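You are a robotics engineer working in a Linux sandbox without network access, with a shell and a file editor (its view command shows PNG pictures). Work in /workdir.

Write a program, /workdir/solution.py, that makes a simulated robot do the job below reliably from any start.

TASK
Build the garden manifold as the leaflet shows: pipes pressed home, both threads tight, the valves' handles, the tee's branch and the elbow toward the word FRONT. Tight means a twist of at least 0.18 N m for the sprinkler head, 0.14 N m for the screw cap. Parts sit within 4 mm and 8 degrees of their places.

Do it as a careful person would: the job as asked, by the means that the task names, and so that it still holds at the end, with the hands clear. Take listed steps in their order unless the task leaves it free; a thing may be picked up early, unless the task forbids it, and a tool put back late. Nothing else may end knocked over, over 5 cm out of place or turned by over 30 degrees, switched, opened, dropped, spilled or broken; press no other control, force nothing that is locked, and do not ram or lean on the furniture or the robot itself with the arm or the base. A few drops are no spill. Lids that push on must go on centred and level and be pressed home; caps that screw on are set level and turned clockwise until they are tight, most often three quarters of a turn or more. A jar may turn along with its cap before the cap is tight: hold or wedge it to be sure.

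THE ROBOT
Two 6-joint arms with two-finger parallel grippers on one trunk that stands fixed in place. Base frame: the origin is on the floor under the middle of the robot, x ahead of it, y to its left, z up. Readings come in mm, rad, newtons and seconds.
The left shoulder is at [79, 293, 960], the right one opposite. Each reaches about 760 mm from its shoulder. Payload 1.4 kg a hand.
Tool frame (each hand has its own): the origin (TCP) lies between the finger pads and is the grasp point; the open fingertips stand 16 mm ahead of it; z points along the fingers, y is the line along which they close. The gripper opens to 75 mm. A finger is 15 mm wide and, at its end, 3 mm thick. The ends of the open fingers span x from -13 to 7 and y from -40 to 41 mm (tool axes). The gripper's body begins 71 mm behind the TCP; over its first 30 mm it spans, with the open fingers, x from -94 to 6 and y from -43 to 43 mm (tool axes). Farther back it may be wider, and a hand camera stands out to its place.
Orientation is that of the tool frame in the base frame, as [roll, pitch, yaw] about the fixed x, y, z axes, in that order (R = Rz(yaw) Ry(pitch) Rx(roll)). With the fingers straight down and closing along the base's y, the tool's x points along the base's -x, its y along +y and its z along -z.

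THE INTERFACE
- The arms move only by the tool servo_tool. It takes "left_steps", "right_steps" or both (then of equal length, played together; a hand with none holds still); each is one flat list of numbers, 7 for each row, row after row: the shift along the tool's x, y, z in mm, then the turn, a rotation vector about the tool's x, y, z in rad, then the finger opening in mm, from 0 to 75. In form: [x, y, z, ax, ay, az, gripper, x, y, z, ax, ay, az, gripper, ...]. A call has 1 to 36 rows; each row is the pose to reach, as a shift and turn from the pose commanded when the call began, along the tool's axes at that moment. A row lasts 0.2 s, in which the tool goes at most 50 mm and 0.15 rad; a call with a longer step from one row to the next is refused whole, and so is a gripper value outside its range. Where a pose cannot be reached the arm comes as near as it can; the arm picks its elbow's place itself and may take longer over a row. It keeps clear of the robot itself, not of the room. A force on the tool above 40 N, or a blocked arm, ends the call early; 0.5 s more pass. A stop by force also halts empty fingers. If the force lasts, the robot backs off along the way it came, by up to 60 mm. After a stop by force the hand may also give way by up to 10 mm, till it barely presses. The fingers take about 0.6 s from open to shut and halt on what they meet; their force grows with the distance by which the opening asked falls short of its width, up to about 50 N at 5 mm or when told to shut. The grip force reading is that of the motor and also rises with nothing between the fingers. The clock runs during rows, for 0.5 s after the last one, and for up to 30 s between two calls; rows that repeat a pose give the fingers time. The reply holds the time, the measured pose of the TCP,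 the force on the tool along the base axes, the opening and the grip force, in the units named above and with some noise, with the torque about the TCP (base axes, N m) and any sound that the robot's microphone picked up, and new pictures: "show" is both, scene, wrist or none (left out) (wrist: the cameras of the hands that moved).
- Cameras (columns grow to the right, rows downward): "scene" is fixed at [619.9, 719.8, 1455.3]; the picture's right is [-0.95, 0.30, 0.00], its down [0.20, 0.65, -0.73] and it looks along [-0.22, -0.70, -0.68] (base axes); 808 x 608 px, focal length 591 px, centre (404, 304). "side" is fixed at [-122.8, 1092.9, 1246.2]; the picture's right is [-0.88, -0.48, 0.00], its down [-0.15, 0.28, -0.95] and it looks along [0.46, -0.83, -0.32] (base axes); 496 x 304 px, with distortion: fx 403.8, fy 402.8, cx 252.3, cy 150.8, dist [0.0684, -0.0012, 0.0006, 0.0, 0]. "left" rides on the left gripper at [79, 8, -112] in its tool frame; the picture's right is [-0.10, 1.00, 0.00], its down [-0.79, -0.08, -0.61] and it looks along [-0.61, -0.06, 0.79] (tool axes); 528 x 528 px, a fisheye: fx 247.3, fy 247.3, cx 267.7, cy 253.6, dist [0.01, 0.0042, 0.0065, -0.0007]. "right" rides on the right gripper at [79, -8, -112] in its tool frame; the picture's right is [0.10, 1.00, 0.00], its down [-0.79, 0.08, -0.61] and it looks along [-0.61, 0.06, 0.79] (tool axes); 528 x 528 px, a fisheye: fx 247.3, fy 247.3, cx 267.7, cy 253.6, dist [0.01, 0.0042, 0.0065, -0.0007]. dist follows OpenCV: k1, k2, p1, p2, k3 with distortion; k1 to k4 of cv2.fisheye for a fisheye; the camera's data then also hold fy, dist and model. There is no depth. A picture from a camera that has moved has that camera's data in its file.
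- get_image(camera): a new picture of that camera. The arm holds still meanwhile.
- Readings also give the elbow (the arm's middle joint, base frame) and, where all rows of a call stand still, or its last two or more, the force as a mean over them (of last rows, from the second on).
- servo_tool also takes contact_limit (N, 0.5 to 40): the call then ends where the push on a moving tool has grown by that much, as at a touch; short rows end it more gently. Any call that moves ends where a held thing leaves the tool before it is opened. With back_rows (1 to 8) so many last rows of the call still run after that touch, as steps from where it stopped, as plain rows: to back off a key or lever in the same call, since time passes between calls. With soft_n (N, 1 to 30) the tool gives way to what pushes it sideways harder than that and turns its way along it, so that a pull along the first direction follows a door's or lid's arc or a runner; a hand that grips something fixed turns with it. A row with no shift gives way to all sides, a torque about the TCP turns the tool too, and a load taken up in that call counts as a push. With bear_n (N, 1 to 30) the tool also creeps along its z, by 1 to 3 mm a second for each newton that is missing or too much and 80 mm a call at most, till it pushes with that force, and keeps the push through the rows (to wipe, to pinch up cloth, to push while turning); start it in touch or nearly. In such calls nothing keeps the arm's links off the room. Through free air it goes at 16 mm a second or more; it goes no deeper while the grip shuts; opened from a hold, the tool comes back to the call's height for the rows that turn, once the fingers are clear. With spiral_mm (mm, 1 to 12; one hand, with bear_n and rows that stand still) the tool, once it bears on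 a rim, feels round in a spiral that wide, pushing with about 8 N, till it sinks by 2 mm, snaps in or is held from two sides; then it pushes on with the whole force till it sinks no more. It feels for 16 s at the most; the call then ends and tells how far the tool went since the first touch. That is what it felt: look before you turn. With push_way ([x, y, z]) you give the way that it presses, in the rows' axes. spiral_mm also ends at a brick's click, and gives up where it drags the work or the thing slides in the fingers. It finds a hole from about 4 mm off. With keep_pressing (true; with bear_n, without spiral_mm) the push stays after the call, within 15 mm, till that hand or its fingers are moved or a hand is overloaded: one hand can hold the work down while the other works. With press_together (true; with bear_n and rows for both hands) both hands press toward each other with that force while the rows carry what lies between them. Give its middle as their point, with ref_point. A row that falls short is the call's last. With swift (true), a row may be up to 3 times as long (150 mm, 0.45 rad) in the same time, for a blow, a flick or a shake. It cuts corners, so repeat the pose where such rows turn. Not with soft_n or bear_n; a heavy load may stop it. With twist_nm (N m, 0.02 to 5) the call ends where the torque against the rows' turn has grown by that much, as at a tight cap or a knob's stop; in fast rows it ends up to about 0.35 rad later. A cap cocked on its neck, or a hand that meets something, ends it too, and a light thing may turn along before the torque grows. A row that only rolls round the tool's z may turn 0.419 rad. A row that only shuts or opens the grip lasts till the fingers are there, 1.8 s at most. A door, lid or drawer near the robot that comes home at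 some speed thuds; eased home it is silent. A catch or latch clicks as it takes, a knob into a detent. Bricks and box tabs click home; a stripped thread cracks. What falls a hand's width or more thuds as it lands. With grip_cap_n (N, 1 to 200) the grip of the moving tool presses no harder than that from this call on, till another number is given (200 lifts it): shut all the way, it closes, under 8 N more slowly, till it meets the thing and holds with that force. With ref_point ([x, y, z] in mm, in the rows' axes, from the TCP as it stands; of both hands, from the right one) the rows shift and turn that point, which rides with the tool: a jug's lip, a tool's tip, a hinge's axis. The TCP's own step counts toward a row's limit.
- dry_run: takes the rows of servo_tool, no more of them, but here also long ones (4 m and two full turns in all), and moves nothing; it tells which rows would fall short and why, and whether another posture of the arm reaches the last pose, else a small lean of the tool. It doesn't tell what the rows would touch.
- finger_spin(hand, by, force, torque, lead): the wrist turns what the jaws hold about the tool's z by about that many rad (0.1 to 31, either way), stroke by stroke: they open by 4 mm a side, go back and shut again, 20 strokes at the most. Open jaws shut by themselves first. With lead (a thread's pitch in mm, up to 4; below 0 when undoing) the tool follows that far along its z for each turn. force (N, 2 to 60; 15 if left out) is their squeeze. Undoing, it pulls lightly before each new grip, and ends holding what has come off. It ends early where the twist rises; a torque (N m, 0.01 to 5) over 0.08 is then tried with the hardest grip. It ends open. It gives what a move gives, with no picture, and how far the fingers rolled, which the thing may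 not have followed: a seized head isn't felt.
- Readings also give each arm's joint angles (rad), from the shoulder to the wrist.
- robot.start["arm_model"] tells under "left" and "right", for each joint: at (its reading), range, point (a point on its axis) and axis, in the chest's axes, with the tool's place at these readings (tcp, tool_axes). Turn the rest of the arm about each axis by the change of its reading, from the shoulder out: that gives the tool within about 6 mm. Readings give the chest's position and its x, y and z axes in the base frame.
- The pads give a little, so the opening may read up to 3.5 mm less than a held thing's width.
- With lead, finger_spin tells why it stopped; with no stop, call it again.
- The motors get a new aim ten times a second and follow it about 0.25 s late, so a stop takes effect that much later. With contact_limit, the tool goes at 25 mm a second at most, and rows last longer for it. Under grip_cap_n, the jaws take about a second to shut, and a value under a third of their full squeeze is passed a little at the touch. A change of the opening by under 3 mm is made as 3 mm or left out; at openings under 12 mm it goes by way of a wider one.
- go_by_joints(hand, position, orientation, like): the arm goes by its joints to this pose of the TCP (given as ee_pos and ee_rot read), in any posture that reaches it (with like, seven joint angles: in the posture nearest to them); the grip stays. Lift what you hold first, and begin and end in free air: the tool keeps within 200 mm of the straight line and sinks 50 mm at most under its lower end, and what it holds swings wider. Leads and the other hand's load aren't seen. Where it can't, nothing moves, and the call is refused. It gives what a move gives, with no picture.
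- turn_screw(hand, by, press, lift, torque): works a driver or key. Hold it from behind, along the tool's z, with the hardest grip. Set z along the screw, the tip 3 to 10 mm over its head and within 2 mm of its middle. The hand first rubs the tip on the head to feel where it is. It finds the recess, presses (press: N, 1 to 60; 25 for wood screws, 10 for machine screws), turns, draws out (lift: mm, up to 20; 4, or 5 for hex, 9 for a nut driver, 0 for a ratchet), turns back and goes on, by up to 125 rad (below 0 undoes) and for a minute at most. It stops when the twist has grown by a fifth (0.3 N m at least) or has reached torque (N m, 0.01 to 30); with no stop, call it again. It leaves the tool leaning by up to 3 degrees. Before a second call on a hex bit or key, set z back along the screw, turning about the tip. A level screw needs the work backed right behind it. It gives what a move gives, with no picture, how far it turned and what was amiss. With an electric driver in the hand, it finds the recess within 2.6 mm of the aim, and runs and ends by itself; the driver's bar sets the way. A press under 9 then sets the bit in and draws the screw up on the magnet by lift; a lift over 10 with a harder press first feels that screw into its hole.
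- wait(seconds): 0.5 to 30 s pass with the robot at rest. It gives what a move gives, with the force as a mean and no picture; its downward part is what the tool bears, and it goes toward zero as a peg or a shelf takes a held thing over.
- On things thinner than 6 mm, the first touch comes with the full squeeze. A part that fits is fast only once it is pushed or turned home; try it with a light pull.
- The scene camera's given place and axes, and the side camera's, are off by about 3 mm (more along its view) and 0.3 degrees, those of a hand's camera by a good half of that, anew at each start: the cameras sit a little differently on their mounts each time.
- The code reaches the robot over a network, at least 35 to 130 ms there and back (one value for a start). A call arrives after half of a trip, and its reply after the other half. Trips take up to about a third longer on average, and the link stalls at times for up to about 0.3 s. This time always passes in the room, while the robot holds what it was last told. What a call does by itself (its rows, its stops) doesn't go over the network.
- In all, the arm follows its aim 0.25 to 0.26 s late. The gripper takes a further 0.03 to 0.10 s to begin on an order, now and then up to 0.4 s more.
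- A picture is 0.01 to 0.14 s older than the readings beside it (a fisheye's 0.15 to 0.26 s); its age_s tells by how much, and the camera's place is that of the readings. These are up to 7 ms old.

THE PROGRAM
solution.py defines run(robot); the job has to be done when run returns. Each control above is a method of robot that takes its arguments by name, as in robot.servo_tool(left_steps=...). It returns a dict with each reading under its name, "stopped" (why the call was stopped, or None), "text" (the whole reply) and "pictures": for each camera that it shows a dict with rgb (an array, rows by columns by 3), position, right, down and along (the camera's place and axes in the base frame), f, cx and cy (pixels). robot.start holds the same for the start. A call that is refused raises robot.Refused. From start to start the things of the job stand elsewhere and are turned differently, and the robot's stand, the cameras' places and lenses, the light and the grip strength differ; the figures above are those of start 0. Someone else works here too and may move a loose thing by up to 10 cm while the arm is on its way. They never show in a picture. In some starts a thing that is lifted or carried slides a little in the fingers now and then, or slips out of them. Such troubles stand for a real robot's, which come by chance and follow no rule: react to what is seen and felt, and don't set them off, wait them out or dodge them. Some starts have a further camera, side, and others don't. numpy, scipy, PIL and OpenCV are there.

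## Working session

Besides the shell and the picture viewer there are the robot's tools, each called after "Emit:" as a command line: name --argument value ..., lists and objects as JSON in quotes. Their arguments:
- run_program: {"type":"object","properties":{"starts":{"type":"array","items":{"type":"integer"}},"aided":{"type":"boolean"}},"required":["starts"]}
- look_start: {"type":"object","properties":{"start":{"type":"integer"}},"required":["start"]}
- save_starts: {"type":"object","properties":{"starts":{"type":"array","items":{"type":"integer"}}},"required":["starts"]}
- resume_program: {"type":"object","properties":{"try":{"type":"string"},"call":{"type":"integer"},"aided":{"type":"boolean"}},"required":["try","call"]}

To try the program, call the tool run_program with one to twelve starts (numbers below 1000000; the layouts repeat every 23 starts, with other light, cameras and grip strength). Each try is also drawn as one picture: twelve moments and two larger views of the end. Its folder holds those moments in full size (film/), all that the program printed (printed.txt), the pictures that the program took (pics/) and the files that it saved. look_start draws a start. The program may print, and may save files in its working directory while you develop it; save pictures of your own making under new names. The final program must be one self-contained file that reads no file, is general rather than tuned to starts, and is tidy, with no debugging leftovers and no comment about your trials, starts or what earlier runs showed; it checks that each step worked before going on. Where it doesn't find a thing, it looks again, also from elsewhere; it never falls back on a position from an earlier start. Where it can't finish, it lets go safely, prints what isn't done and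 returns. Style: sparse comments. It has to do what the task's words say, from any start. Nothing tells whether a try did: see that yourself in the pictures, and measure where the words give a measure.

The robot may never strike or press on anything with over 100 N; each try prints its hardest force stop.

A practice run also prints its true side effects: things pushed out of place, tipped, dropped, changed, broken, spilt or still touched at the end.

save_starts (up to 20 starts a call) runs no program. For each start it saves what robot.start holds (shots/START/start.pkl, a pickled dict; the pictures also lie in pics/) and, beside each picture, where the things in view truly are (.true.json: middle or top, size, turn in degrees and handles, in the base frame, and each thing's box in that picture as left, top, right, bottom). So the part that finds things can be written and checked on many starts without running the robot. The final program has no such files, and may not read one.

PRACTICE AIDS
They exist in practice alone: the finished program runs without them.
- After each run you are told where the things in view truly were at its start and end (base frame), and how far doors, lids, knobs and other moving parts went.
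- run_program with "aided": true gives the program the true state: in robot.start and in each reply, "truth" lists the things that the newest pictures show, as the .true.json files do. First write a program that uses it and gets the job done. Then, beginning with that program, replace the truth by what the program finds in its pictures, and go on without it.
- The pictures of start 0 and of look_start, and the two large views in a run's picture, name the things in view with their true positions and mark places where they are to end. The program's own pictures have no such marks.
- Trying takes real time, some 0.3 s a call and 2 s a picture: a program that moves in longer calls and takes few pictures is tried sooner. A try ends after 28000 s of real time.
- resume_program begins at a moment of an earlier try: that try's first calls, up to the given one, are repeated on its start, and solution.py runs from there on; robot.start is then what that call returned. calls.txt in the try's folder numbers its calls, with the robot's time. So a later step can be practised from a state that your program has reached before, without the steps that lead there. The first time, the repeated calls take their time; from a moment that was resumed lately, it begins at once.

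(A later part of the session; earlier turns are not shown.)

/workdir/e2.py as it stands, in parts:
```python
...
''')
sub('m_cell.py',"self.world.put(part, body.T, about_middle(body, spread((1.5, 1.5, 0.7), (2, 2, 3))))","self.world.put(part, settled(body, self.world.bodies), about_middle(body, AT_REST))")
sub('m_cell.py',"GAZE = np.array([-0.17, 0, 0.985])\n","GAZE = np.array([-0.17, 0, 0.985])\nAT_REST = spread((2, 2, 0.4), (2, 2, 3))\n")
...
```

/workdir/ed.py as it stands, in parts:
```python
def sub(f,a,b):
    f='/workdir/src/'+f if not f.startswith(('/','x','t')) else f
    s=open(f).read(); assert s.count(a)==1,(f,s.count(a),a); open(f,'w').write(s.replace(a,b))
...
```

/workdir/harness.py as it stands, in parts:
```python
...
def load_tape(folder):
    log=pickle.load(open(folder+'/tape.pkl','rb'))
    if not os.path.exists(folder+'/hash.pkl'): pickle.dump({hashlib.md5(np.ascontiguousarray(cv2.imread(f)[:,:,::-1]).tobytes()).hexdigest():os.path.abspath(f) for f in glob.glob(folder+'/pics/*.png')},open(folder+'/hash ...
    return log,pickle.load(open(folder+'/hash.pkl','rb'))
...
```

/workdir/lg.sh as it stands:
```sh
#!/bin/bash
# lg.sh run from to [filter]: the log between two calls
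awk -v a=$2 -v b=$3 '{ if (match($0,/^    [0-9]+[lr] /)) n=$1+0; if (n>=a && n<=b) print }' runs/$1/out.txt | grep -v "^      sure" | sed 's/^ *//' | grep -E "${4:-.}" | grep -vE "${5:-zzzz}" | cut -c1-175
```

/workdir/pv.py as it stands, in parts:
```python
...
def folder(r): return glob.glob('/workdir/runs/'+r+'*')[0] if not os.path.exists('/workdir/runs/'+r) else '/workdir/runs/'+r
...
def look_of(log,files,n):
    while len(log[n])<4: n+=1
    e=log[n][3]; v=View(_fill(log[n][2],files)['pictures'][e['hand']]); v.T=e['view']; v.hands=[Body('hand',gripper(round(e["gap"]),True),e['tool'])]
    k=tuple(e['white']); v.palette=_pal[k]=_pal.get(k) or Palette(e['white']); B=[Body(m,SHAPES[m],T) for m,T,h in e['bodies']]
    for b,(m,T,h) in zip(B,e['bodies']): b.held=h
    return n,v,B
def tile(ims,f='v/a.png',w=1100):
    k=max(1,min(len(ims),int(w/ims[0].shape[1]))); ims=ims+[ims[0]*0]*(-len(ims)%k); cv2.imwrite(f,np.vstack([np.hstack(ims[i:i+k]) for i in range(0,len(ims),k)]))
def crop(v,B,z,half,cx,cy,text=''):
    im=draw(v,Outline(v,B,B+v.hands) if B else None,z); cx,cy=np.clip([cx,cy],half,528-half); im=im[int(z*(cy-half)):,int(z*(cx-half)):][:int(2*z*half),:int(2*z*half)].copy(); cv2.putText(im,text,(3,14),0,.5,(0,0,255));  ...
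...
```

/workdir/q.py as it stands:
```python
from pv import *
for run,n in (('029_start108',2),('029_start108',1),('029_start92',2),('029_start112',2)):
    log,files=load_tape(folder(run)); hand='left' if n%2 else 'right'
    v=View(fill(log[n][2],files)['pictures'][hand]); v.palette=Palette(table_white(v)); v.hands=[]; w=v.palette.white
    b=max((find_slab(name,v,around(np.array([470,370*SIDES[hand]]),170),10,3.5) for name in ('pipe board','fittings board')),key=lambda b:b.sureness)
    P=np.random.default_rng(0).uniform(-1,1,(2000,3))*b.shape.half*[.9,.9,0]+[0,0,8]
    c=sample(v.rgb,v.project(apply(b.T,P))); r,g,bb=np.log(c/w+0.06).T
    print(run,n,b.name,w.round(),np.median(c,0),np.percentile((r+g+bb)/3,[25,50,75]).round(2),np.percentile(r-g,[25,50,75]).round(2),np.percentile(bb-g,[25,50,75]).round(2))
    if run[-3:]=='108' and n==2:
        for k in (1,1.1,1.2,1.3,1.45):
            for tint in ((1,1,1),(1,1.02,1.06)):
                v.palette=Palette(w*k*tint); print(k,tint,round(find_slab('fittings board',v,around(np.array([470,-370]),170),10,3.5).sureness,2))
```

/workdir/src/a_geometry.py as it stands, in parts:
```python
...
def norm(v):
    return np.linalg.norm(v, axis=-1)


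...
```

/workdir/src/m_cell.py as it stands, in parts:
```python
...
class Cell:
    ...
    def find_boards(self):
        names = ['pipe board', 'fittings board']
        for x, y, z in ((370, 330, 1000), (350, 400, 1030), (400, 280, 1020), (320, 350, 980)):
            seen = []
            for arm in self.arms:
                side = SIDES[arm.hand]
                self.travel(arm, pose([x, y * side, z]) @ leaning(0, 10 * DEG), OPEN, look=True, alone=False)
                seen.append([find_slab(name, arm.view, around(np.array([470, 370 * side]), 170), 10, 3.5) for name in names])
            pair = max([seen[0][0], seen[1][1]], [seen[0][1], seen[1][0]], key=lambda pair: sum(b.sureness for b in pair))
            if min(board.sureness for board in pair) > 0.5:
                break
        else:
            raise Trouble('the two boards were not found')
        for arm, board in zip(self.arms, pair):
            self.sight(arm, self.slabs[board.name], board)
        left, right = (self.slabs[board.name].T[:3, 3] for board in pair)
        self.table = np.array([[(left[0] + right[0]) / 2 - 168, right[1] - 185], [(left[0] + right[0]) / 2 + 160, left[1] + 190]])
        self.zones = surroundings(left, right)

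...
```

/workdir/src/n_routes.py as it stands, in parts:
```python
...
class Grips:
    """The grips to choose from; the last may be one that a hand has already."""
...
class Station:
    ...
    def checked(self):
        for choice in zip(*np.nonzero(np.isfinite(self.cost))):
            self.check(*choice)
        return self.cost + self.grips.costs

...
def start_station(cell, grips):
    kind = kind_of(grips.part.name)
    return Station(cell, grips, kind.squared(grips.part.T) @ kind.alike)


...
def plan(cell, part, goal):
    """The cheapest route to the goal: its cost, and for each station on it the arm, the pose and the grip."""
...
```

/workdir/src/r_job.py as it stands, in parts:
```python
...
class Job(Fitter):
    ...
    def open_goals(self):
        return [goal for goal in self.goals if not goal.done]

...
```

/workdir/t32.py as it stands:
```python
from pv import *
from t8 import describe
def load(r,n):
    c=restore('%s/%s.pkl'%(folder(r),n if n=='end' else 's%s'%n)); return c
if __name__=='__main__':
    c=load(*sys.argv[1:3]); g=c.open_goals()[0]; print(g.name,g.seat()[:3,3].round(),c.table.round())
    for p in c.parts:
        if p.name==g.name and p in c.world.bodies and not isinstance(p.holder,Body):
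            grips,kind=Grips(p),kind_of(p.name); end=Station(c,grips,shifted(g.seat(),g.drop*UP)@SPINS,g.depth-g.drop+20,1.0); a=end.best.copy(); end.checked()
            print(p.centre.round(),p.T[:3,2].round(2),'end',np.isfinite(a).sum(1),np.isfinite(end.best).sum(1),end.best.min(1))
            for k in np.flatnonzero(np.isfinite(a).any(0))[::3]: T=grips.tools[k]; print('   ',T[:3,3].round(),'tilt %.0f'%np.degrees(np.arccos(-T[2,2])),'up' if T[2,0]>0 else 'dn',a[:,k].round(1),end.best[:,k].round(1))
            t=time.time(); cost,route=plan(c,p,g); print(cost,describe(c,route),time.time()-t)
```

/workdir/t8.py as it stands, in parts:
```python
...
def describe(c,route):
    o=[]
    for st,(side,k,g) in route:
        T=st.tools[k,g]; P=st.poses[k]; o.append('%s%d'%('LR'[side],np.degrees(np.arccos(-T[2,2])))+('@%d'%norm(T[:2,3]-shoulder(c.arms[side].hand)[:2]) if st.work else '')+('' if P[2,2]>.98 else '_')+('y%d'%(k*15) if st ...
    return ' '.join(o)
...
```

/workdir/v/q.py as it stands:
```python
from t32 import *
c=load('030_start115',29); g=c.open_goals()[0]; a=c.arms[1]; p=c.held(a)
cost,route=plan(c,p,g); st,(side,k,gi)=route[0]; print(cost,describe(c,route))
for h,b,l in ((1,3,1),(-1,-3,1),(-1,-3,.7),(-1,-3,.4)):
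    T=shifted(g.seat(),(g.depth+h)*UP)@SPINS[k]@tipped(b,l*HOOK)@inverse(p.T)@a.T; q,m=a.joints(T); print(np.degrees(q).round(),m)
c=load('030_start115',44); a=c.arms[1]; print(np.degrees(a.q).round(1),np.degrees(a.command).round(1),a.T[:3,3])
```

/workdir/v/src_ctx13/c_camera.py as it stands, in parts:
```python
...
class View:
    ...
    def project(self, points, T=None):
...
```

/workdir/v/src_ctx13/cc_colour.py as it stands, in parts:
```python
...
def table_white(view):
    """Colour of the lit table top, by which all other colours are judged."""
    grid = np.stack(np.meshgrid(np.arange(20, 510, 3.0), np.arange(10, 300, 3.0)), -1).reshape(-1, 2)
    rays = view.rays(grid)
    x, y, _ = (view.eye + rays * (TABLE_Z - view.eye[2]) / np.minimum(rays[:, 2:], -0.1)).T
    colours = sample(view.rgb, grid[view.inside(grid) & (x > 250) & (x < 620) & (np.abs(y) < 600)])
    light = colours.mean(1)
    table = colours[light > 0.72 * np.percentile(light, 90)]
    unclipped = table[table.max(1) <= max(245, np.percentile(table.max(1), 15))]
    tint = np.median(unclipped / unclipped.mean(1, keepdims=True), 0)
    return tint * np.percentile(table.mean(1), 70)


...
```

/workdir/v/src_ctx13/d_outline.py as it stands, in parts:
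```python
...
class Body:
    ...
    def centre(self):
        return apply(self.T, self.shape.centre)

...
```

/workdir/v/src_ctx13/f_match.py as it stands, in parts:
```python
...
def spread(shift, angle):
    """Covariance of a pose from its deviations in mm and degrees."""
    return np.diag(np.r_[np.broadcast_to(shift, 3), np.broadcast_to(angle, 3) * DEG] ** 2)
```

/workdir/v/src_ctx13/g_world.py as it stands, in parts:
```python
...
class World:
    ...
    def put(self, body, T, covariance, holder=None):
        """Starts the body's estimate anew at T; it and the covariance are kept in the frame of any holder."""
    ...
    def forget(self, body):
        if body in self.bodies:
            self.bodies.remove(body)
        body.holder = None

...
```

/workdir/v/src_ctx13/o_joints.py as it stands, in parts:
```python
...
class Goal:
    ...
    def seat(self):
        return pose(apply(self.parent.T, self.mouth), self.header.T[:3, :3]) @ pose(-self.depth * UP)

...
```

```bash
cd /workdir && cat > e.py <<'EOF'
from ed import *
sub('cc_colour.py','''    return tint * np.percentile(table.mean(1), 70)
''','''    white = tint * np.percentile(table.mean(1), 70)
    # as far as the table is overexposed, the wood of the boards has to tell the tint
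    for _ in range(3):
        r, g, b = np.log(colours / white + 0.06).T
        off = np.vstack([np.c_[r - g - 0.18, 0 * g, b - g + 0.27], np.zeros(3)])
        white = white * np.exp(min(1.5 * np.mean(colours.max(1) > 250), 1) * np.median(off[norm(off) < 0.12], 0))
    return white
''')
sub('m_cell.py','''        for x, y, z in ((370, 330, 1000), (350, 400, 1030), (400, 280, 1020), (320, 350, 980)):''','''        for x, y, z, sure in ((370, 330, 1000, 0.5), (350, 400, 1030, 0.45), (400, 280, 1020, 0.35), (320, 350, 980, 0.25)):''')
sub('m_cell.py','for board in pair) > 0.5:','for board in pair) > sure:')
EOF
python e.py; ./go.sh; python q.py 2>&1 | head -3; ./lg.sh 029_start103 0 2000 'TROUBLE|==|SKIP|search' | cut -c1-150 | head -70
```

```text
029_start108 2 fittings board [250. 257. 265.] [199.75 166.94 127.38] [-0.64 -0.38 -0.24] [0.14 0.17 0.2 ] [-0.27 -0.24 -0.17]
1 (1, 1, 1) 0.65
1 (1, 1.02, 1.06) 0.65
>search 2 ['long pipe', 'long pipe', 'short pipe', 'short pipe', 'stub pipe', 'stub pipe', 'stub pipe'] [[350.0, 187.0], [699.0, 498.0]]
searched 18s 8 missing [] long (577 300 786); long (615 362 786); short(552 366 769); short(534 299 740)(0.3 0.9 0.0); stub (489 371 760); stub (451 3
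>search 8 ['screw cap', 'adaptor', 'blue valve', 'red valve', 'tee', 'washer', 'sprinkler head', 'hose tail', 'elbow', 'stop end'] [[346.0, -558.0], [
searched 207s 18 missing [] screw(455 -453 739); adapt(472 -208 743); blue (600 -309 767); red v(599 -364 768); tee(594 -419 768); washe(424 -307 738)
>install #23 t=150 == screw cap
>install #185 t=468 == long pipe
>install #218 t=534 == long pipe
>install #247 t=601 == short pipe
>install #277 t=674 == short pipe
>install #343 t=814 == adaptor
>install #372 t=874 == blue valve
>install #400 t=930 == red valve
>search 410 ['red valve'] [[463.0, -497.0], [733.0, -227.0]]
searched 11s 416 missing [] red v(559 -331 746)(-0.9 0.3 -0.0)
>search 416 ['red valve'] [[424.0, -466.0], [694.0, -196.0]]
searched 5s 420 missing ['red valve'] 
>search 420 ['red valve'] [[353.0, -547.0], [681.0, -187.0]]
searched 8s 426 missing ['red valve'] 
>search 426 ['red valve'] [[353.0, -187.0], [681.0, 173.0]]
searched 8s 433 missing ['red valve'] 
>search 433 ['red valve'] [[353.0, 173.0], [681.0, 533.0]]
searched 40s 445 missing ['red valve'] 
!!TROUBLE seek 445 the red valve was not found
>search 449 ['red valve'] [[424.0, -466.0], [694.0, -196.0]]
searched 15s 455 missing [] red v(559 -331 746)(-0.9 0.3 -0.0)
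>search 460 ['red valve'] [[424.0, -466.0], [694.0, -196.0]]
searched 7s 464 missing ['red valve'] 
>search 464 ['red valve'] [[353.0, -547.0], [681.0, -187.0]]
searched 11s 470 missing ['red valve'] 
>search 470 ['red valve'] [[353.0, -187.0], [681.0, 173.0]]
searched 12s 478 missing ['red valve'] 
>search 478 ['red valve'] [[353.0, 173.0], [681.0, 533.0]]
searched 30s 486 missing ['red valve'] 
!!TROUBLE seek 486 the red valve was not found
>search 486 ['red valve'] [[424.0, -466.0], [694.0, -196.0]]
searched 24s 492 missing [] red v(559 -331 746)(-0.9 0.3 -0.0)
>search 492 ['red valve'] [[424.0, -466.0], [694.0, -196.0]]
searched 10s 496 missing ['red valve'] 
>search 496 ['red valve'] [[353.0, -547.0], [681.0, -187.0]]
searched 15s 502 missing ['red valve'] 
>search 502 ['red valve'] [[353.0, -187.0], [681.0, 173.0]]
searched 14s 510 missing ['red valve'] 
>search 510 ['red valve'] [[353.0, 173.0], [681.0, 533.0]]
searched 75s 522 missing ['red valve'] 
!!TROUBLE seek 522 the red valve was not found
>search 526 ['red valve'] [[424.0, -466.0], [694.0, -196.0]]
searched 22s 532 missing [] red v(559 -331 746)(-0.9 0.3 -0.0)
>search 537 ['red valve'] [[424.0, -466.0], [694.0, -196.0]]
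searched 10s 541 missing ['red valve'] 
>search 541 ['red valve'] [[353.0, -547.0], [681.0, -187.0]]
searched 12s 547 missing ['red valve'] 
>search 547 ['red valve'] [[353.0, -187.0], [681.0, 173.0]]
searched 10s 555 missing ['red valve'] 
>search 555 ['red valve'] [[353.0, 173.0], [681.0, 533.0]]
searched 72s 572 missing ['red valve'] 
!!TROUBLE seek 572 the red valve was not found
>search 572 ['red valve'] [[424.0, -466.0], [694.0, -196.0]]
searched 21s 578 missing [] red v(559 -331 746)(-0.9 0.3 -0.0)
>search 578 ['red valve'] [[424.0, -466.0], [694.0, -196.0]]
searched 9s 582 missing ['red valve'] 
>search 582 ['red valve'] [[353.0, -547.0], [681.0, -187.0]]
searched 13s 588 missing ['red valve'] 
>search 588 ['red valve'] [[353.0, -187.0], [681.0, 173.0]]
searched 14s 596 missing ['red valve'] 
>search 596 ['red valve'] [[353.0, 173.0], [681.0, 533.0]]
searched 31s 604 missing ['red valve'] 
!!TROUBLE seek 604 the red valve was not found
>search 604 ['red valve'] [[424.0, -466.0], [694.0, -196.0]]
searched 18s 610 missing [] red v(559 -331 746)(-0.9 0.3 -0.0)
!!TROUBLE install 610 no way to bring the red valve to its place
```

```bash
cd /workdir && ./lg.sh 029_start103 370 416 . 'standby' | head -70; python pv.py 029_start103 402,404,409,414 1.5 130 267 190
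```

```text
370l let_go<leave g46.2 F(-0 -0 0) Tz-0.01 miss(-0.1 -0.0 -22.3) lean0.3
371l _go2<let_go g46.2 F(2 -0 -0) Tz0.01 miss(-0.1 -0.1 -22.6) lean0.2 s78 |76
372r second_look<leave g74.9 F(-2 -1 -0) Tz-0.03 miss(-0.2 -0.1 -22.8) lean0.3 s55 |64
fitted adaptor True sure 54 miss (-0.1 -0.1 -22.9) askew -0.0  | 
>install #372 t=874 == blue valve
>grab #372 t=874 blue valve R at(608 -308 728) axis(0.0 0.0 1.0) tilt51 reach545 grip(1 -2 71) cost0.7 play16
>reach_for #372 t=874 
373l travel<park g46.2 F(1 1 -0) Tz0.01
374r travel<reach_for g43.0 F(-1 -0 1) Tz0.01 s58
375r _go2<reach_for g43.0 F(-1 0 0) Tz0.01 s48
376r _go2<close_in g43.0 F(-1 0 1) Tz0.04 s43
377r _go2<close_in g43.0 F(2 -1 -0) Tz0.03 s44
378r _go2<close_in g43.0 F(1 -0 0) Tz-0.04 s45
379r pinch<grasp g25.9 F(0 -0 0) Tz0.00
380r pinch<grasp g25.9 F(1 -0 -0) Tz0.00
381r _go2<take g25.9 F(1 -1 -2) Tz-0.04
382r watch<take g25.9 F(-0 0 -2) Tz-0.03 hand(28.8 2.5 15.2) s46
>enter #382 t=896 
383r travel<enter g25.9 F(-1 -1 -0) Tz0.03 miss(-3.1 -0.8 13.1) lean0.7 askew0.5 hand(28.8 2.5 15.0) s56 |77
384l travel<stand_by g74.9 F(0 -0 1) Tz0.00 miss(-3.1 -0.8 13.1) lean0.7 askew0.5
385r watch<review g25.9 F(-1 -3 -1) Tz0.01 miss(-3.3 -0.6 13.4) lean0.7 askew0.6 hand(28.9 2.5 14.8) s60 |76
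386l second_look<watch g74.9 F(-0 1 1) Tz0.06 miss(-3.9 -0.8 13.6) lean0.5 askew0.5 hand(29.2 2.4 14.1) s65 |80
387r _go2<enter g25.9 F(-2 -1 -1) Tz0.00 miss(-2.0 0.6 5.0) lean0.7 askew0.4 hand(29.2 2.5 14.1) s60 |83
388l second_look<enter g74.9 F(0 1 0) Tz-0.02 miss(-1.9 0.6 5.1) lean0.7 askew0.3 hand(29.2 2.5 14.2) s69 |77
389r _go2<enter g25.9 F(2 2 0) Tz-0.01 miss(-1.5 0.4 3.5) lean0.5 askew0.2
390r _go2<enter g25.9 F(2 1 0) Tz-0.01 miss(-0.8 0.1 2.9) lean0.4 askew0.0
391r _go2<enter g25.9 F(1 2 -0) Tz-0.04 miss(0.7 1.0 6.0) lean0.3 askew0.2
392r touch<enter g25.9 F(0 1 1) Tz-0.05 miss(1.6 -0.0 -1.6) lean0.2 askew0.0
393r touch<enter g25.9 F(1 1 0) Tz0.02 miss(-0.7 -1.4 -10.8) lean0.9 askew-0.1
>press_home #393 t=921 
394r touch<sink g25.9 F(2 1 -1) Tz0.01 miss(0.3 -1.1 -21.7) lean0.6 askew-0.2
395r review_guided<sink g25.9 F(2 2 -0) Tz0.00 miss(-0.3 -0.2 -22.6) lean0.3 askew0.2 hand(29.0 2.4 14.7) s59 T(-2.6 2.0 0.0) t0 y-88.0 |80 T(-0.3 2.9 1.3) t0 y-89.0
396l second_look<review_guided g74.9 F(-0 1 -0) Tz0.04 miss(-0.5 -0.3 -22.7) lean0.2 askew0.3 hand(29.2 2.4 14.5) s63 T(-2.0 1.9 0.2) t0 y-88.0 |77 T(0.3 2.8 1.3) t0 y-89.0
>leave #396 t=925 
397r touch<relax g25.9 F(1 2 -1) Tz-0.02 miss(-1.0 0.4 -23.2) lean0.2 askew0.4
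398r let_go<leave g42.0 F(-0 1 -0) Tz-0.02 miss(-0.1 0.0 -22.3) lean0.3 askew0.4
399r _go2<let_go g42.0 F(2 3 0) Tz0.01 miss(-0.3 -0.1 -23.7) lean0.3 askew0.2 s70 T(-1.9 0.7 1.4) t0 y-88.0 |83 T(0.6 1.7 1.3) t0 y-89.0
400l second_look<leave g74.9 F(-0 0 -0) Tz0.05 miss(-0.4 -0.1 -23.6) lean0.2 askew0.1 s65 T(-1.9 0.8 1.2) t0 y-88.0 |82 T(0.2 1.7 1.3) t0 y-89.0
fitted blue valve True sure 54 miss (-0.1 0.0 -23.7) askew 0.2  T(-2.2 0.7 1.4) t0 y-88.0 |  T(0.2 1.7 1.3) t0 y-89.0
>install #400 t=930 == red valve
>grab #400 t=930 red valve R at(607 -363 728) axis(0.0 -0.0 1.0) tilt51 reach548 grip(-1 -2 71) cost0.5 play16
>reach_for #400 t=930 
401l travel<park g74.9 F(1 0 -2) Tz0.02
402r travel<reach_for g42.0 F(-1 -0 1) Tz-0.03 s66 T(2.6 2.2 0.6) t0 y-90.0
403r _go2<reach_for g42.0 F(-2 1 2) Tz0.00 s61 T(2.5 2.2 0.6) t0 y-90.0
404r _go2<close_in g42.0 F(-1 0 1) Tz0.03 s54 T(2.5 2.2 0.6) t0 y-90.0
405r _go2<close_in g42.0 F(-1 0 -0) Tz-0.01 s60 T(2.5 2.2 0.6) t0 y-90.0
406r pinch<grasp g25.9 F(-1 0 -1) Tz0.01
407r pinch<grasp g25.9 F(-1 0 -1) Tz-0.01
408r _go2<take g0.0 F(-0 -0 -1) Tz0.03 STOP stopped in row 7 (right hand): the held thing left the tool; the commanded pose is now the measured one
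409r watch<take g0.0 F(0 -0 0) Tz-0.01 hand(28.1 -2.1 15.1) s0 T(-36.6 33.2 -42.8) t92 y74.0
>recover #409 t=951 
410r recover<install g45.5 F(0 -1 -1) Tz0.02
>seek #410 t=952 
>search 410 ['red valve'] [[463.0, -497.0], [733.0, -227.0]]
411r travel<try_view g74.9 F(-2 1 0) Tz0.00
412r travel<try_view g74.9 F(-3 0 0) Tz0.04
413r travel<try_view g74.9 F(3 -0 -0) Tz0.00
414r travel<try_view g74.9 F(0 0 0) Tz-0.02
find red v(559 -331)18
415r travel<try_view g74.9 F(1 0 -0) Tz0.00
416r travel<try_view g74.9 F(0 0 0) Tz-0.02
find red v(559 -331)14
searched 11s 416 missing [] red v(559 -331 746)(-0.9 0.3 -0.0)
>recover #416 t=977 
>seek #416 t=977 
>search 416 ['red valve'] [[424.0, -466.0], [694.0, -196.0]]
```

View /workdir/v/a.png

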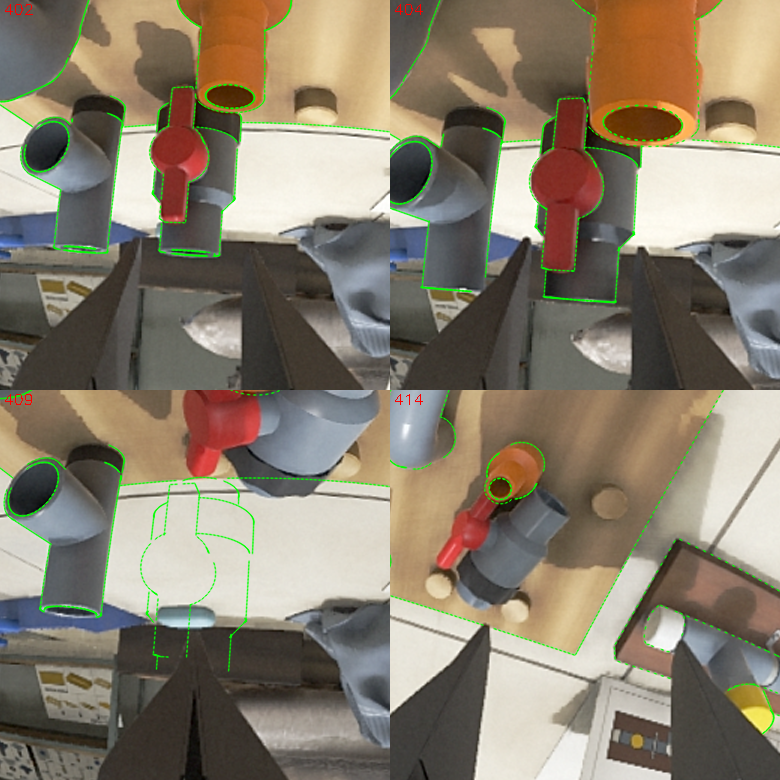

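```bash
cd /workdir && for d in runs/027_* runs/028_* runs/029_* runs/030_* runs/031_*; do echo -n "$(basename $d):$(grep -c 'held thing left' $d/out.txt) "; done; echo; grep -B3 -h 'held thing left' runs/02[789]_*/out.txt | grep -E 'left the' | cut -c1-90; cat t8.py | head -50; cat t36.py
```

```text
027_start46:0 027_start51:0 027_start54:0 027_start60:0 028_start69:0 028_start72:0 028_start74:0 028_start77:0 028_start80:1 028_start83:0 028_start85:0 028_start89:0 029_start100:0 029_start103:1 029_start106:0 029_start108:0 029_start110:1 029_start112:0 029_start114:2 029_start92:1 029_start95:0 029_start97:1 030_start115:0 030_start117:0 030_start120:0 030_start122:0 031_start115:0 031_start117:0 031_start119: 031_start120:0 031_start122:0 031_start124:0 031_start126:0 
    901l travel<find_header g29.0 F(1 0 -0) Tz0.03 hand(7.1 0.4 8.0) s7 STOP stopped in ro
    408r _go2<take g0.0 F(-0 -0 -1) Tz0.03 STOP stopped in row 7 (right hand): the held th
    456r pinch<grasp g29.4 F(-2 -0 1) Tz-0.02 STOP stopped in row 1 (right hand): the held
    346l travel<enter g0.0 F(0 0 1) Tz-0.05 hand(10.5 -0.3 1.8) s4 T(-41.6 -62.2 -114.2) t
    764r travel<enter g0.0 F(0 0 0) Tz0.02 hand(7.8 -0.6 -10.0) s3 T(-90.2 9.3 -109.1) t11
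    687l travel<enter g0.0 F(0 -0 0) Tz0.01 hand(10.1 -0.1 16.7) s6 T(-87.6 96.6 -189.0) t
    630r pinch<grasp g29.8 F(-0 -1 2) Tz0.03 STOP stopped in row 1 (right hand): the held 
from t2 import *
class FakeRobot:
    def __init__(s,st): s.start=st
def make(s):
    st=pickle.load(open(f'shots/{s%23}/start.pkl','rb')); c=Cell(FakeRobot(st)); B=truth_bodies([l['truth'] for l in L[s]]); known=[b for b in B if b.name in SLABS]
    for b in known: c.world.put(c.slabs[b.name],b.T,spread(1,1))
    left,right=c.slabs['pipe board'].T[:3,3],c.slabs['fittings board'].T[:3,3]; c.zones=surroundings(left,right)
    c.table=np.array([[(left[0]+right[0])/2-168,right[1]-185],[(left[0]+right[0])/2+160,left[1]+190]])
    c.spots=[np.array([x,y,TABLE_Z]) for x in c.table[0,0]+np.array([45,85,130]) for y in range(-140,211,70)]
    f=f'v/found{s}.pkl'
    if not os.path.exists(f):
        F=[]
        for side in (0,1):
            p=c.slabs[['pipe board','fittings board'][side]].T[:2,3]; F+=find(FIT if side else PIP,views(s,[side,2+side,4+side,6+side]),known,(p-[190,190],p+[190,220]))
        pickle.dump([(b.name,b.T,b.sureness) for b in F],open(f,'wb'))
    for n,T,su in pickle.load(open(f,'rb')):
        p=next(p for p in c.parts if p.name==n and p not in c.world.bodies); u=min([u for u in B if u.name==n],key=lambda u:norm(u.T[:3,3]-T[:3,3]))
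        if n=='washer' or n in('adaptor','stop end') and (norm(u.centre-apply(T,u.shape.centre))>5 or abs(u.T[2,2]-T[2,2])>.3): T=u.T
        c.world.put(p,T,spread(1,1))
    return c
def describe(c,route):
    o=[]
    for st,(side,k,g) in route:
        T=st.tools[k,g]; P=st.poses[k]; o.append('%s%d'%('LR'[side],np.degrees(np.arccos(-T[2,2])))+('@%d'%norm(T[:2,3]-shoulder(c.arms[side].hand)[:2]) if st.work else '')+('' if P[2,2]>.98 else '_')+('y%d'%(k*15) if st.work and k and HOLDS[st.grips.part.name][0]==1 else ''))
    return ' '.join(o)
if __name__=='__main__':
  for s in map(int,sys.argv[1].split(',')):
    if s not in L: continue
    c=make(s); tops={}; out=[]; t=time.time()
    for n,o in LEAFLET:
        g=Goal(c.header,n,o,tops.get(o)); P=[(plan(c,p,g),p) for p in c.loose() if p.name==n]; (cost,route),p=min(P,key=lambda x:x[0][0])
        out.append('%s %.1f %s'%(n[:4],cost,describe(c,route)) if cost>float(sys.argv[2]) else ''); c.world.put(p,g.seat(),spread(1,1),g.parent); g.part=p
        if n!='washer': tops[o]=g
    print(s%23,'%.0fs'%(time.time()-t),'; '.join(x for x in out if x),flush=True)
# t36.py run calls name [zoom half]: crops centred on a body, with and without its outline
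from pv import *
log,files=load_tape(folder(sys.argv[1])); z,half=[float(x) for x in (sys.argv[4:]+['3.5','45'][len(sys.argv)-4:])]; A=[]; C=[]
for n in map(int,sys.argv[2].split(',')):
    n,v,B=look_of(log,files,n); tool=v.hands[0].T
    b=min([b for b in B if b.name==sys.argv[3]],key=lambda b:norm(b.centre-tool[:3,3])); cx,cy=v.project(b.centre)
    A.append(crop(v,B,z,half,cx,cy,str(n))); C.append(crop(v,[],z,half,cx,cy,str(n)))
cv2.imwrite('v/a.png',np.vstack([np.hstack(A),np.hstack(C)]))grep: runs/031_start119/out.txt: No such file or directory
```

```bash
cd /workdir && cat > t49.py <<'EOF'
# t49.py run snapshot: why a route is (not) found for the open goal
from t32 import *
def why(c,p,g):
    grips=Grips(p); print(p.name,p.centre.round(),'axis',p.T[:3,2].round(2),'x',p.T[:3,0].round(2),'held',p.holder and getattr(p.holder,'hand',1))
    if not p.holder:
        st=start_station(c,grips); a=np.isfinite(st.cost).sum((1,2)); b=st.checked(); print(' start reach',a,'clear',np.isfinite(b).sum((1,2)),'best',b.min((1,2)))
        for side,k,gi in sorted(zip(*np.nonzero(np.isfinite(b))),key=lambda x:b[x])[:6]:
            T=st.tools[k,gi]; print('    ','LR'[side],grips.tools[gi][:3,3].round(),'tilt %.0f'%np.degrees(np.arccos(-T[2,2])),'%.1f'%b[side,k,gi])
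    t=time.time(); cost,route=plan(c,p,g); print(' route %.1f'%cost,describe(c,route),'%.1fs'%(time.time()-t))
if __name__=='__main__':
    c=load(*sys.argv[1:3]); g=c.open_goals()[0]; print(g.name,g.seat()[:3,3].round(),c.table.round().tolist(),len(c.spots))
    for p in c.parts:
        if p.name==g.name and p in c.world.bodies and not isinstance(p.holder,Body): why(c,p,g)
EOF
python t49.py 029_start103 416; ./lg.sh 029_start92 680 2000 'TROUBLE|==|searched' | cut -c1-130 | head -20;  ./lg.sh 029_start114 290 2000 'TROUBLE|==|searched|STOP|grab|set_down' | cut -c1-150 | head -60
```

```text
red valve [570.   3. 827.] [[353.0, -547.0], [681.0, 533.0]] 13
!!TROUBLE enter 687 the left arm was stopped on its way
>install #715 t=2026 == stub pipe
>install #741 t=2083 == stub pipe
searched 5s 745 missing [] stub (454 352 760)
>install #774 t=2166 == hose tail
>install #815 t=2263 == elbow
searched 12s 836 missing [] elbow(425 -165 734)(-0.7 -0.7 0.0)
!!TROUBLE install 836 no way to bring the elbow to its place
>install #836 t=2321 == stop end
>install #892 t=2504 == tee
>install #301 t=737 == adaptor
>grab #301 t=737 adaptor L at(353 -200 721) axis(0.0 0.0 1.0) tilt30 reach579 grip(0 0 28) cost0.5 play16
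!!TROUBLE reach_for 303 the adaptor is not where it was
searched 11s 311 missing [] adapt(411 -193 736)(0.6 0.8 -0.0)
>grab #311 t=783 adaptor R at(397 -212 736) axis(0.6 0.8 -0.0) tilt28 reach354 grip(-6 0 8) cost0.3 play16
>set_down #318 t=808 adaptor R at(348 -93 733) axis(0.0 1.0 0.1) tilt34 reach358 grip(-5 0 7) cost0.4 play16
319r travel<set_down g26.1 F(-2 -1 1) Tz-0.03
320r watch<set_down g26.1 F(-0 -0 0) Tz-0.04 hand(-11.0 -0.0 12.1) s65 T(1.1 -1.9 -1.7) t84 y90.0
321r _go2<set_down g26.1 F(0 -0 0) Tz-0.03 hand(-10.9 -0.1 12.0) s42 T(1.4 -2.5 -0.8) t84 y89.0
322r touch<set_down g26.0 F(1 -1 3) Tz0.01
323r let_go<set_down g41.9 F(0 -0 4) Tz0.01
>grab #324 t=821 adaptor L at(347 -88 732) axis(0.1 1.0 0.2) tilt28 reach472 grip(6 0 15) cost0.5 play16
!!TROUBLE reach_for 326 the adaptor is not where it was
searched 9s 335 missing [] adapt(350 -64 738)(0.0 0.9 -0.4)
>grab #335 t=874 adaptor L at(349 -86 747) axis(0.0 0.9 -0.4) tilt46 reach469 grip(5 5 14) cost0.6 play16
346l travel<enter g0.0 F(0 0 1) Tz-0.05 hand(10.5 -0.3 1.8) s4 T(-41.6 -62.2 -114.2) t90 y-77.0 STOP stopped in row 7 (left hand): the held thing left
!!TROUBLE enter 346 the left arm was stopped on its way
searched 9s 360 missing [] adapt(380 -15 736)(1.0 0.2 -0.1)
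>grab #360 t=966 adaptor R at(357 -20 738) axis(1.0 0.2 -0.1) tilt25 reach415 grip(-6 0 8) cost0.3 play16
>set_down #368 t=992 adaptor R at(388 -23 733) axis(0.0 1.0 0.1) tilt31 reach433 grip(-7 0 7) cost0.3 play16
369r travel<set_down g25.8 F(-1 -1 -1) Tz-0.02
370r watch<set_down g25.8 F(-1 -0 -1) Tz0.01 hand(-11.4 -0.1 13.5) s64 T(0.0 -1.5 -0.6) t84 y-4.0
371r _go2<set_down g25.8 F(-0 -1 -0) Tz0.00 hand(-11.5 -0.1 13.7) s50 T(0.7 -2.0 -1.2) t84 y-3.0
372r touch<set_down g25.8 F(-0 -1 4) Tz0.00
373r let_go<set_down g41.8 F(-1 -0 1) Tz-0.01
>grab #374 t=1006 adaptor L at(387 -18 732) axis(0.1 1.0 0.2) tilt28 reach446 grip(6 0 15) cost0.5 play16
searched 6s 400 missing [] adapt(390 -67 738)(-0.2 0.9 -0.4)
>grab #400 t=1092 adaptor L at(394 -88 747) axis(-0.2 0.9 -0.4) tilt52 reach498 grip(6 0 15) cost0.8 play16
>install #446 t=1182 == blue valve
>grab #446 t=1182 blue valve R at(560 -305 728) axis(0.0 0.0 1.0) tilt51 reach498 grip(-0 -2 71) cost0.5 play16
>install #475 t=1244 == red valve
>grab #475 t=1244 red valve R at(559 -360 728) axis(0.0 0.0 1.0) tilt29 reach501 grip(-0 -2 46) cost0.3 play16
>install #500 t=1298 == tee
>grab #500 t=1298 tee R at(547 -436 728) axis(0.0 0.0 1.0) tilt22 reach505 grip(1 -1 69) cost0.3 play16
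>install #527 t=1358 == washer
>grab #527 t=1358 washer R at(376 -305 738) axis(-0.0 0.0 1.0) tilt47 reach311 grip(-5 0 11) cost0.9 play16
532r touch<grab g47.0 F(-0 0 2) Tz0.04
searched 7s 547 missing [] washe(430 -141 723)
>grab #547 t=1426 washer L at(430 -141 721) axis(0.1 0.0 1.0) tilt26 reach574 grip(-3 0 12) cost2.2 play16
!!TROUBLE reach_for 548 no clear way for the left arm
>grab #548 t=1436 washer L at(430 -141 721) axis(0.1 0.0 1.0) tilt27 reach573 grip(-3 0 12) cost2.7 play16
!!TROUBLE reach_for 548 no clear way for the left arm
>grab #548 t=1436 washer L at(430 -141 721) axis(0.1 0.0 1.0) tilt32 reach573 grip(-4 0 12) cost2.9 play16
553l touch<grab g46.7 F(-2 3 3) Tz0.03
>install #574 t=1522 == sprinkler head
>grab #574 t=1522 sprinkler head R at(376 -359 730) axis(0.0 0.0 1.0) tilt44 reach316 grip(-6 0 20) cost0.5 play16
!!TROUBLE tighten 623 the right arm has fallen short
!!TROUBLE find_header 625 no clear way for the left arm
!!TROUBLE find_header 625 no clear way for the left arm
!!TROUBLE find_header 625 no clear way for the left arm
!!TROUBLE find_header 625 no clear way for the left arm
!!TROUBLE find_header 625 no clear way for the left arm
!!TROUBLE find_header 625 no clear way for the left arm
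!!TROUBLE find_header 625 no clear way for the left arm
!!TROUBLE find_header 625 no clear way for the left arm
!!TROUBLE find_header 625 no clear way for the left arm
!!TROUBLE find_header 625 no clear way for the left arm
!!TROUBLE find_header 625 no clear way for the left arm
!!TROUBLE find_header 625 no clear way for the left arm
>install #625 t=1656 == stub pipe
```

```bash
cd /workdir && cat >> t49.py <<'EOF'
    for d in c.decoys:
        p=next(p for p in c.parts if p.name==d.name and p not in c.world.bodies); c.world.put(p,d.T,spread(1,1)); why(c,p,g); c.world.forget(p)
EOF
python t49.py 029_start103 416; python t49.py 029_start92 836; ./lg.sh 029_start92 815 840 . 'standby|sure' | cut -c1-150; cat > q.py <<'EOF'
from t32 import *
ims=[]
for run,snap,calls,name in (('029_start103',416,(415,416),'red valve'),('029_start92',836,(835,836),'elbow')):
    c=load(run,snap); log,files=load_tape(folder(run)); d=(c.decoys or [p for p in c.parts if p.name==name])[0]
    for n in calls:
        n,v,B=look_of(log,files,n); cx,cy=v.project(d.centre); ims.append(crop(v,B+[d],2.5,70,cx,cy,str(n)))
tile(ims,w=1400)
EOF
python q.py
```

```text
red valve [570.   3. 827.] [[353.0, -547.0], [681.0, 533.0]] 13
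red valve [ 559. -331.  746.] axis [-0.94  0.35 -0.01] x [-0.1  -0.25  0.96] held None
 start reach [0 0] clear [0 0] best [inf inf]
 route inf  0.4s
stop end [553. -35. 955.] [[344.0, -501.0], [672.0, 571.0]] 13
stop end [ 464. -449.  734.] axis [ 0.04 -1.   -0.03] x [-0.    0.03 -1.  ] held None
 start reach [  0 167] clear [ 0 20] best [ inf 0.49]
     R [-7.  0. 13.] tilt 13 0.5
     R [-7.  0. 14.] tilt 6 0.5
     R [-6.  0. 12.] tilt 21 0.5
     R [ 7.  0. 14.] tilt 6 0.7
     R [ 7.  0. 15.] tilt 2 0.7
     R [ 7.  0. 13.] tilt 13 0.7
 route 6.0 R5_ R7_ R22_ R66@553 17.1s
815r second_look<leave g74.9 F(-1 -1 0) Tz-0.03 miss(-0.2 0.0 -22.9) lean0.7 s74 T(-0.5 -0.4 0.1) t0 y-96.0 |52 T(1.8 -0.2 0.9) t0 y-92.0
>install #815 t=2263 == elbow
>grab #815 t=2263 elbow R at(515 -338 729) axis(-0.0 -0.0 1.0) tilt46 reach451 grip(-0 -5 29) cost0.3 play16
>reach_for #815 t=2263 
816l travel<park g41.7 F(1 0 1) Tz0.00
817r travel<reach_for g42.9 F(1 -1 2) Tz0.01 s50 T(-0.0 -0.4 -0.6) t8 y-90.0
818r _go2<reach_for g42.9 F(0 0 1) Tz-0.01 s30 T(-0.1 -0.3 -0.4) t8 y-90.0
819r _go2<close_in g42.9 F(-1 -0 2) Tz0.03 s27 T(-0.0 -0.3 -0.4) t8 y-90.0
820r _go2<close_in g42.9 F(-0 -0 -1) Tz0.01 s24 T(-0.0 -0.4 -0.3) t8 y-90.0
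821r _go2<close_in g42.9 F(0 -1 -2) Tz-0.01 s23 T(-0.0 -0.4 -0.3) t8 y-90.0
822r pinch<grasp g26.1 F(0 -0 0) Tz0.01
823r pinch<grasp g26.1 F(-0 -1 0) Tz0.01
824r _go2<take g26.1 F(2 0 -2) Tz0.03
825r watch<take g26.1 F(0 -0 -2) Tz-0.02 hand(8.3 -0.1 -5.5) s32 T(-0.3 -0.0 0.0) t7 y-89.0
>recover #825 t=2284 
>recover #825 t=2284 
>put_away #825 t=2284 
826r travel<lay_down g26.1 F(-0 -0 1) Tz0.01
827r _go2<lay_down g26.1 F(-1 -1 -0) Tz0.02
828r touch<lay_down g26.1 F(-1 -1 3) Tz-0.01
829r let_go<lay_down g42.1 F(-1 -1 1) Tz0.02
830r _go2<let_go g42.1 F(2 1 -1) Tz-0.01
>search 830 ['elbow'] [[372.0, -200.0], [492.0, -80.0]]
831r travel<try_view g74.9 F(-2 -1 0) Tz-0.01
832r travel<try_view g74.9 F(1 -0 -0) Tz-0.01
833r travel<try_view g74.9 F(0 -0 1) Tz0.00
834r travel<try_view g74.9 F(-1 -1 0) Tz0.02
find elbow(425 -165)48
835r travel<try_view g74.9 F(0 0 0) Tz-0.01
836r travel<try_view g74.9 F(-0 0 1) Tz-0.04
find elbow(425 -165)49
searched 12s 836 missing [] elbow(425 -165 734)(-0.7 -0.7 0.0)
>recover #836 t=2321 
>recover #836 t=2321 
>recover #836 t=2321 
>recover #836 t=2321 
>recover #836 t=2321 
>recover #836 t=2321 
>recover #836 t=2321 
>recover #836 t=2321 
>recover #836 t=2321 
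!!TROUBLE install 836 no way to bring the elbow to its place
!!SKIPPED elbow 2 no way to bring the elbow to its place
>recover #836 t=2321 
>install #836 t=2321 == stop end
>grab #836 t=2321 stop end R at(463 -434 735) axis(0.0 -1.0 -0.0) tilt5 reach429 grip(-7 0 14) cost0.4 play16
>reach_for #836 t=2321 
837r travel<reach_for g42.9 F(0 0 0) Tz0.01 s69 T(2.7 0.5 -1.1) t89 y1.0
838r _go2<reach_for g42.9 F(-0 0 0) Tz0.00 s63 T(2.7 0.5 -1.1) t89 y1.0
839r _go2<close_in g42.9 F(-0 0 1) Tz0.00 s53 T(2.6 0.5 -1.1) t89 y1.0
840r _go2<close_in g42.9 F(-0 1 1) Tz0.00 s57 T(2.6 0.4 -1.0) t89 y1.0
```

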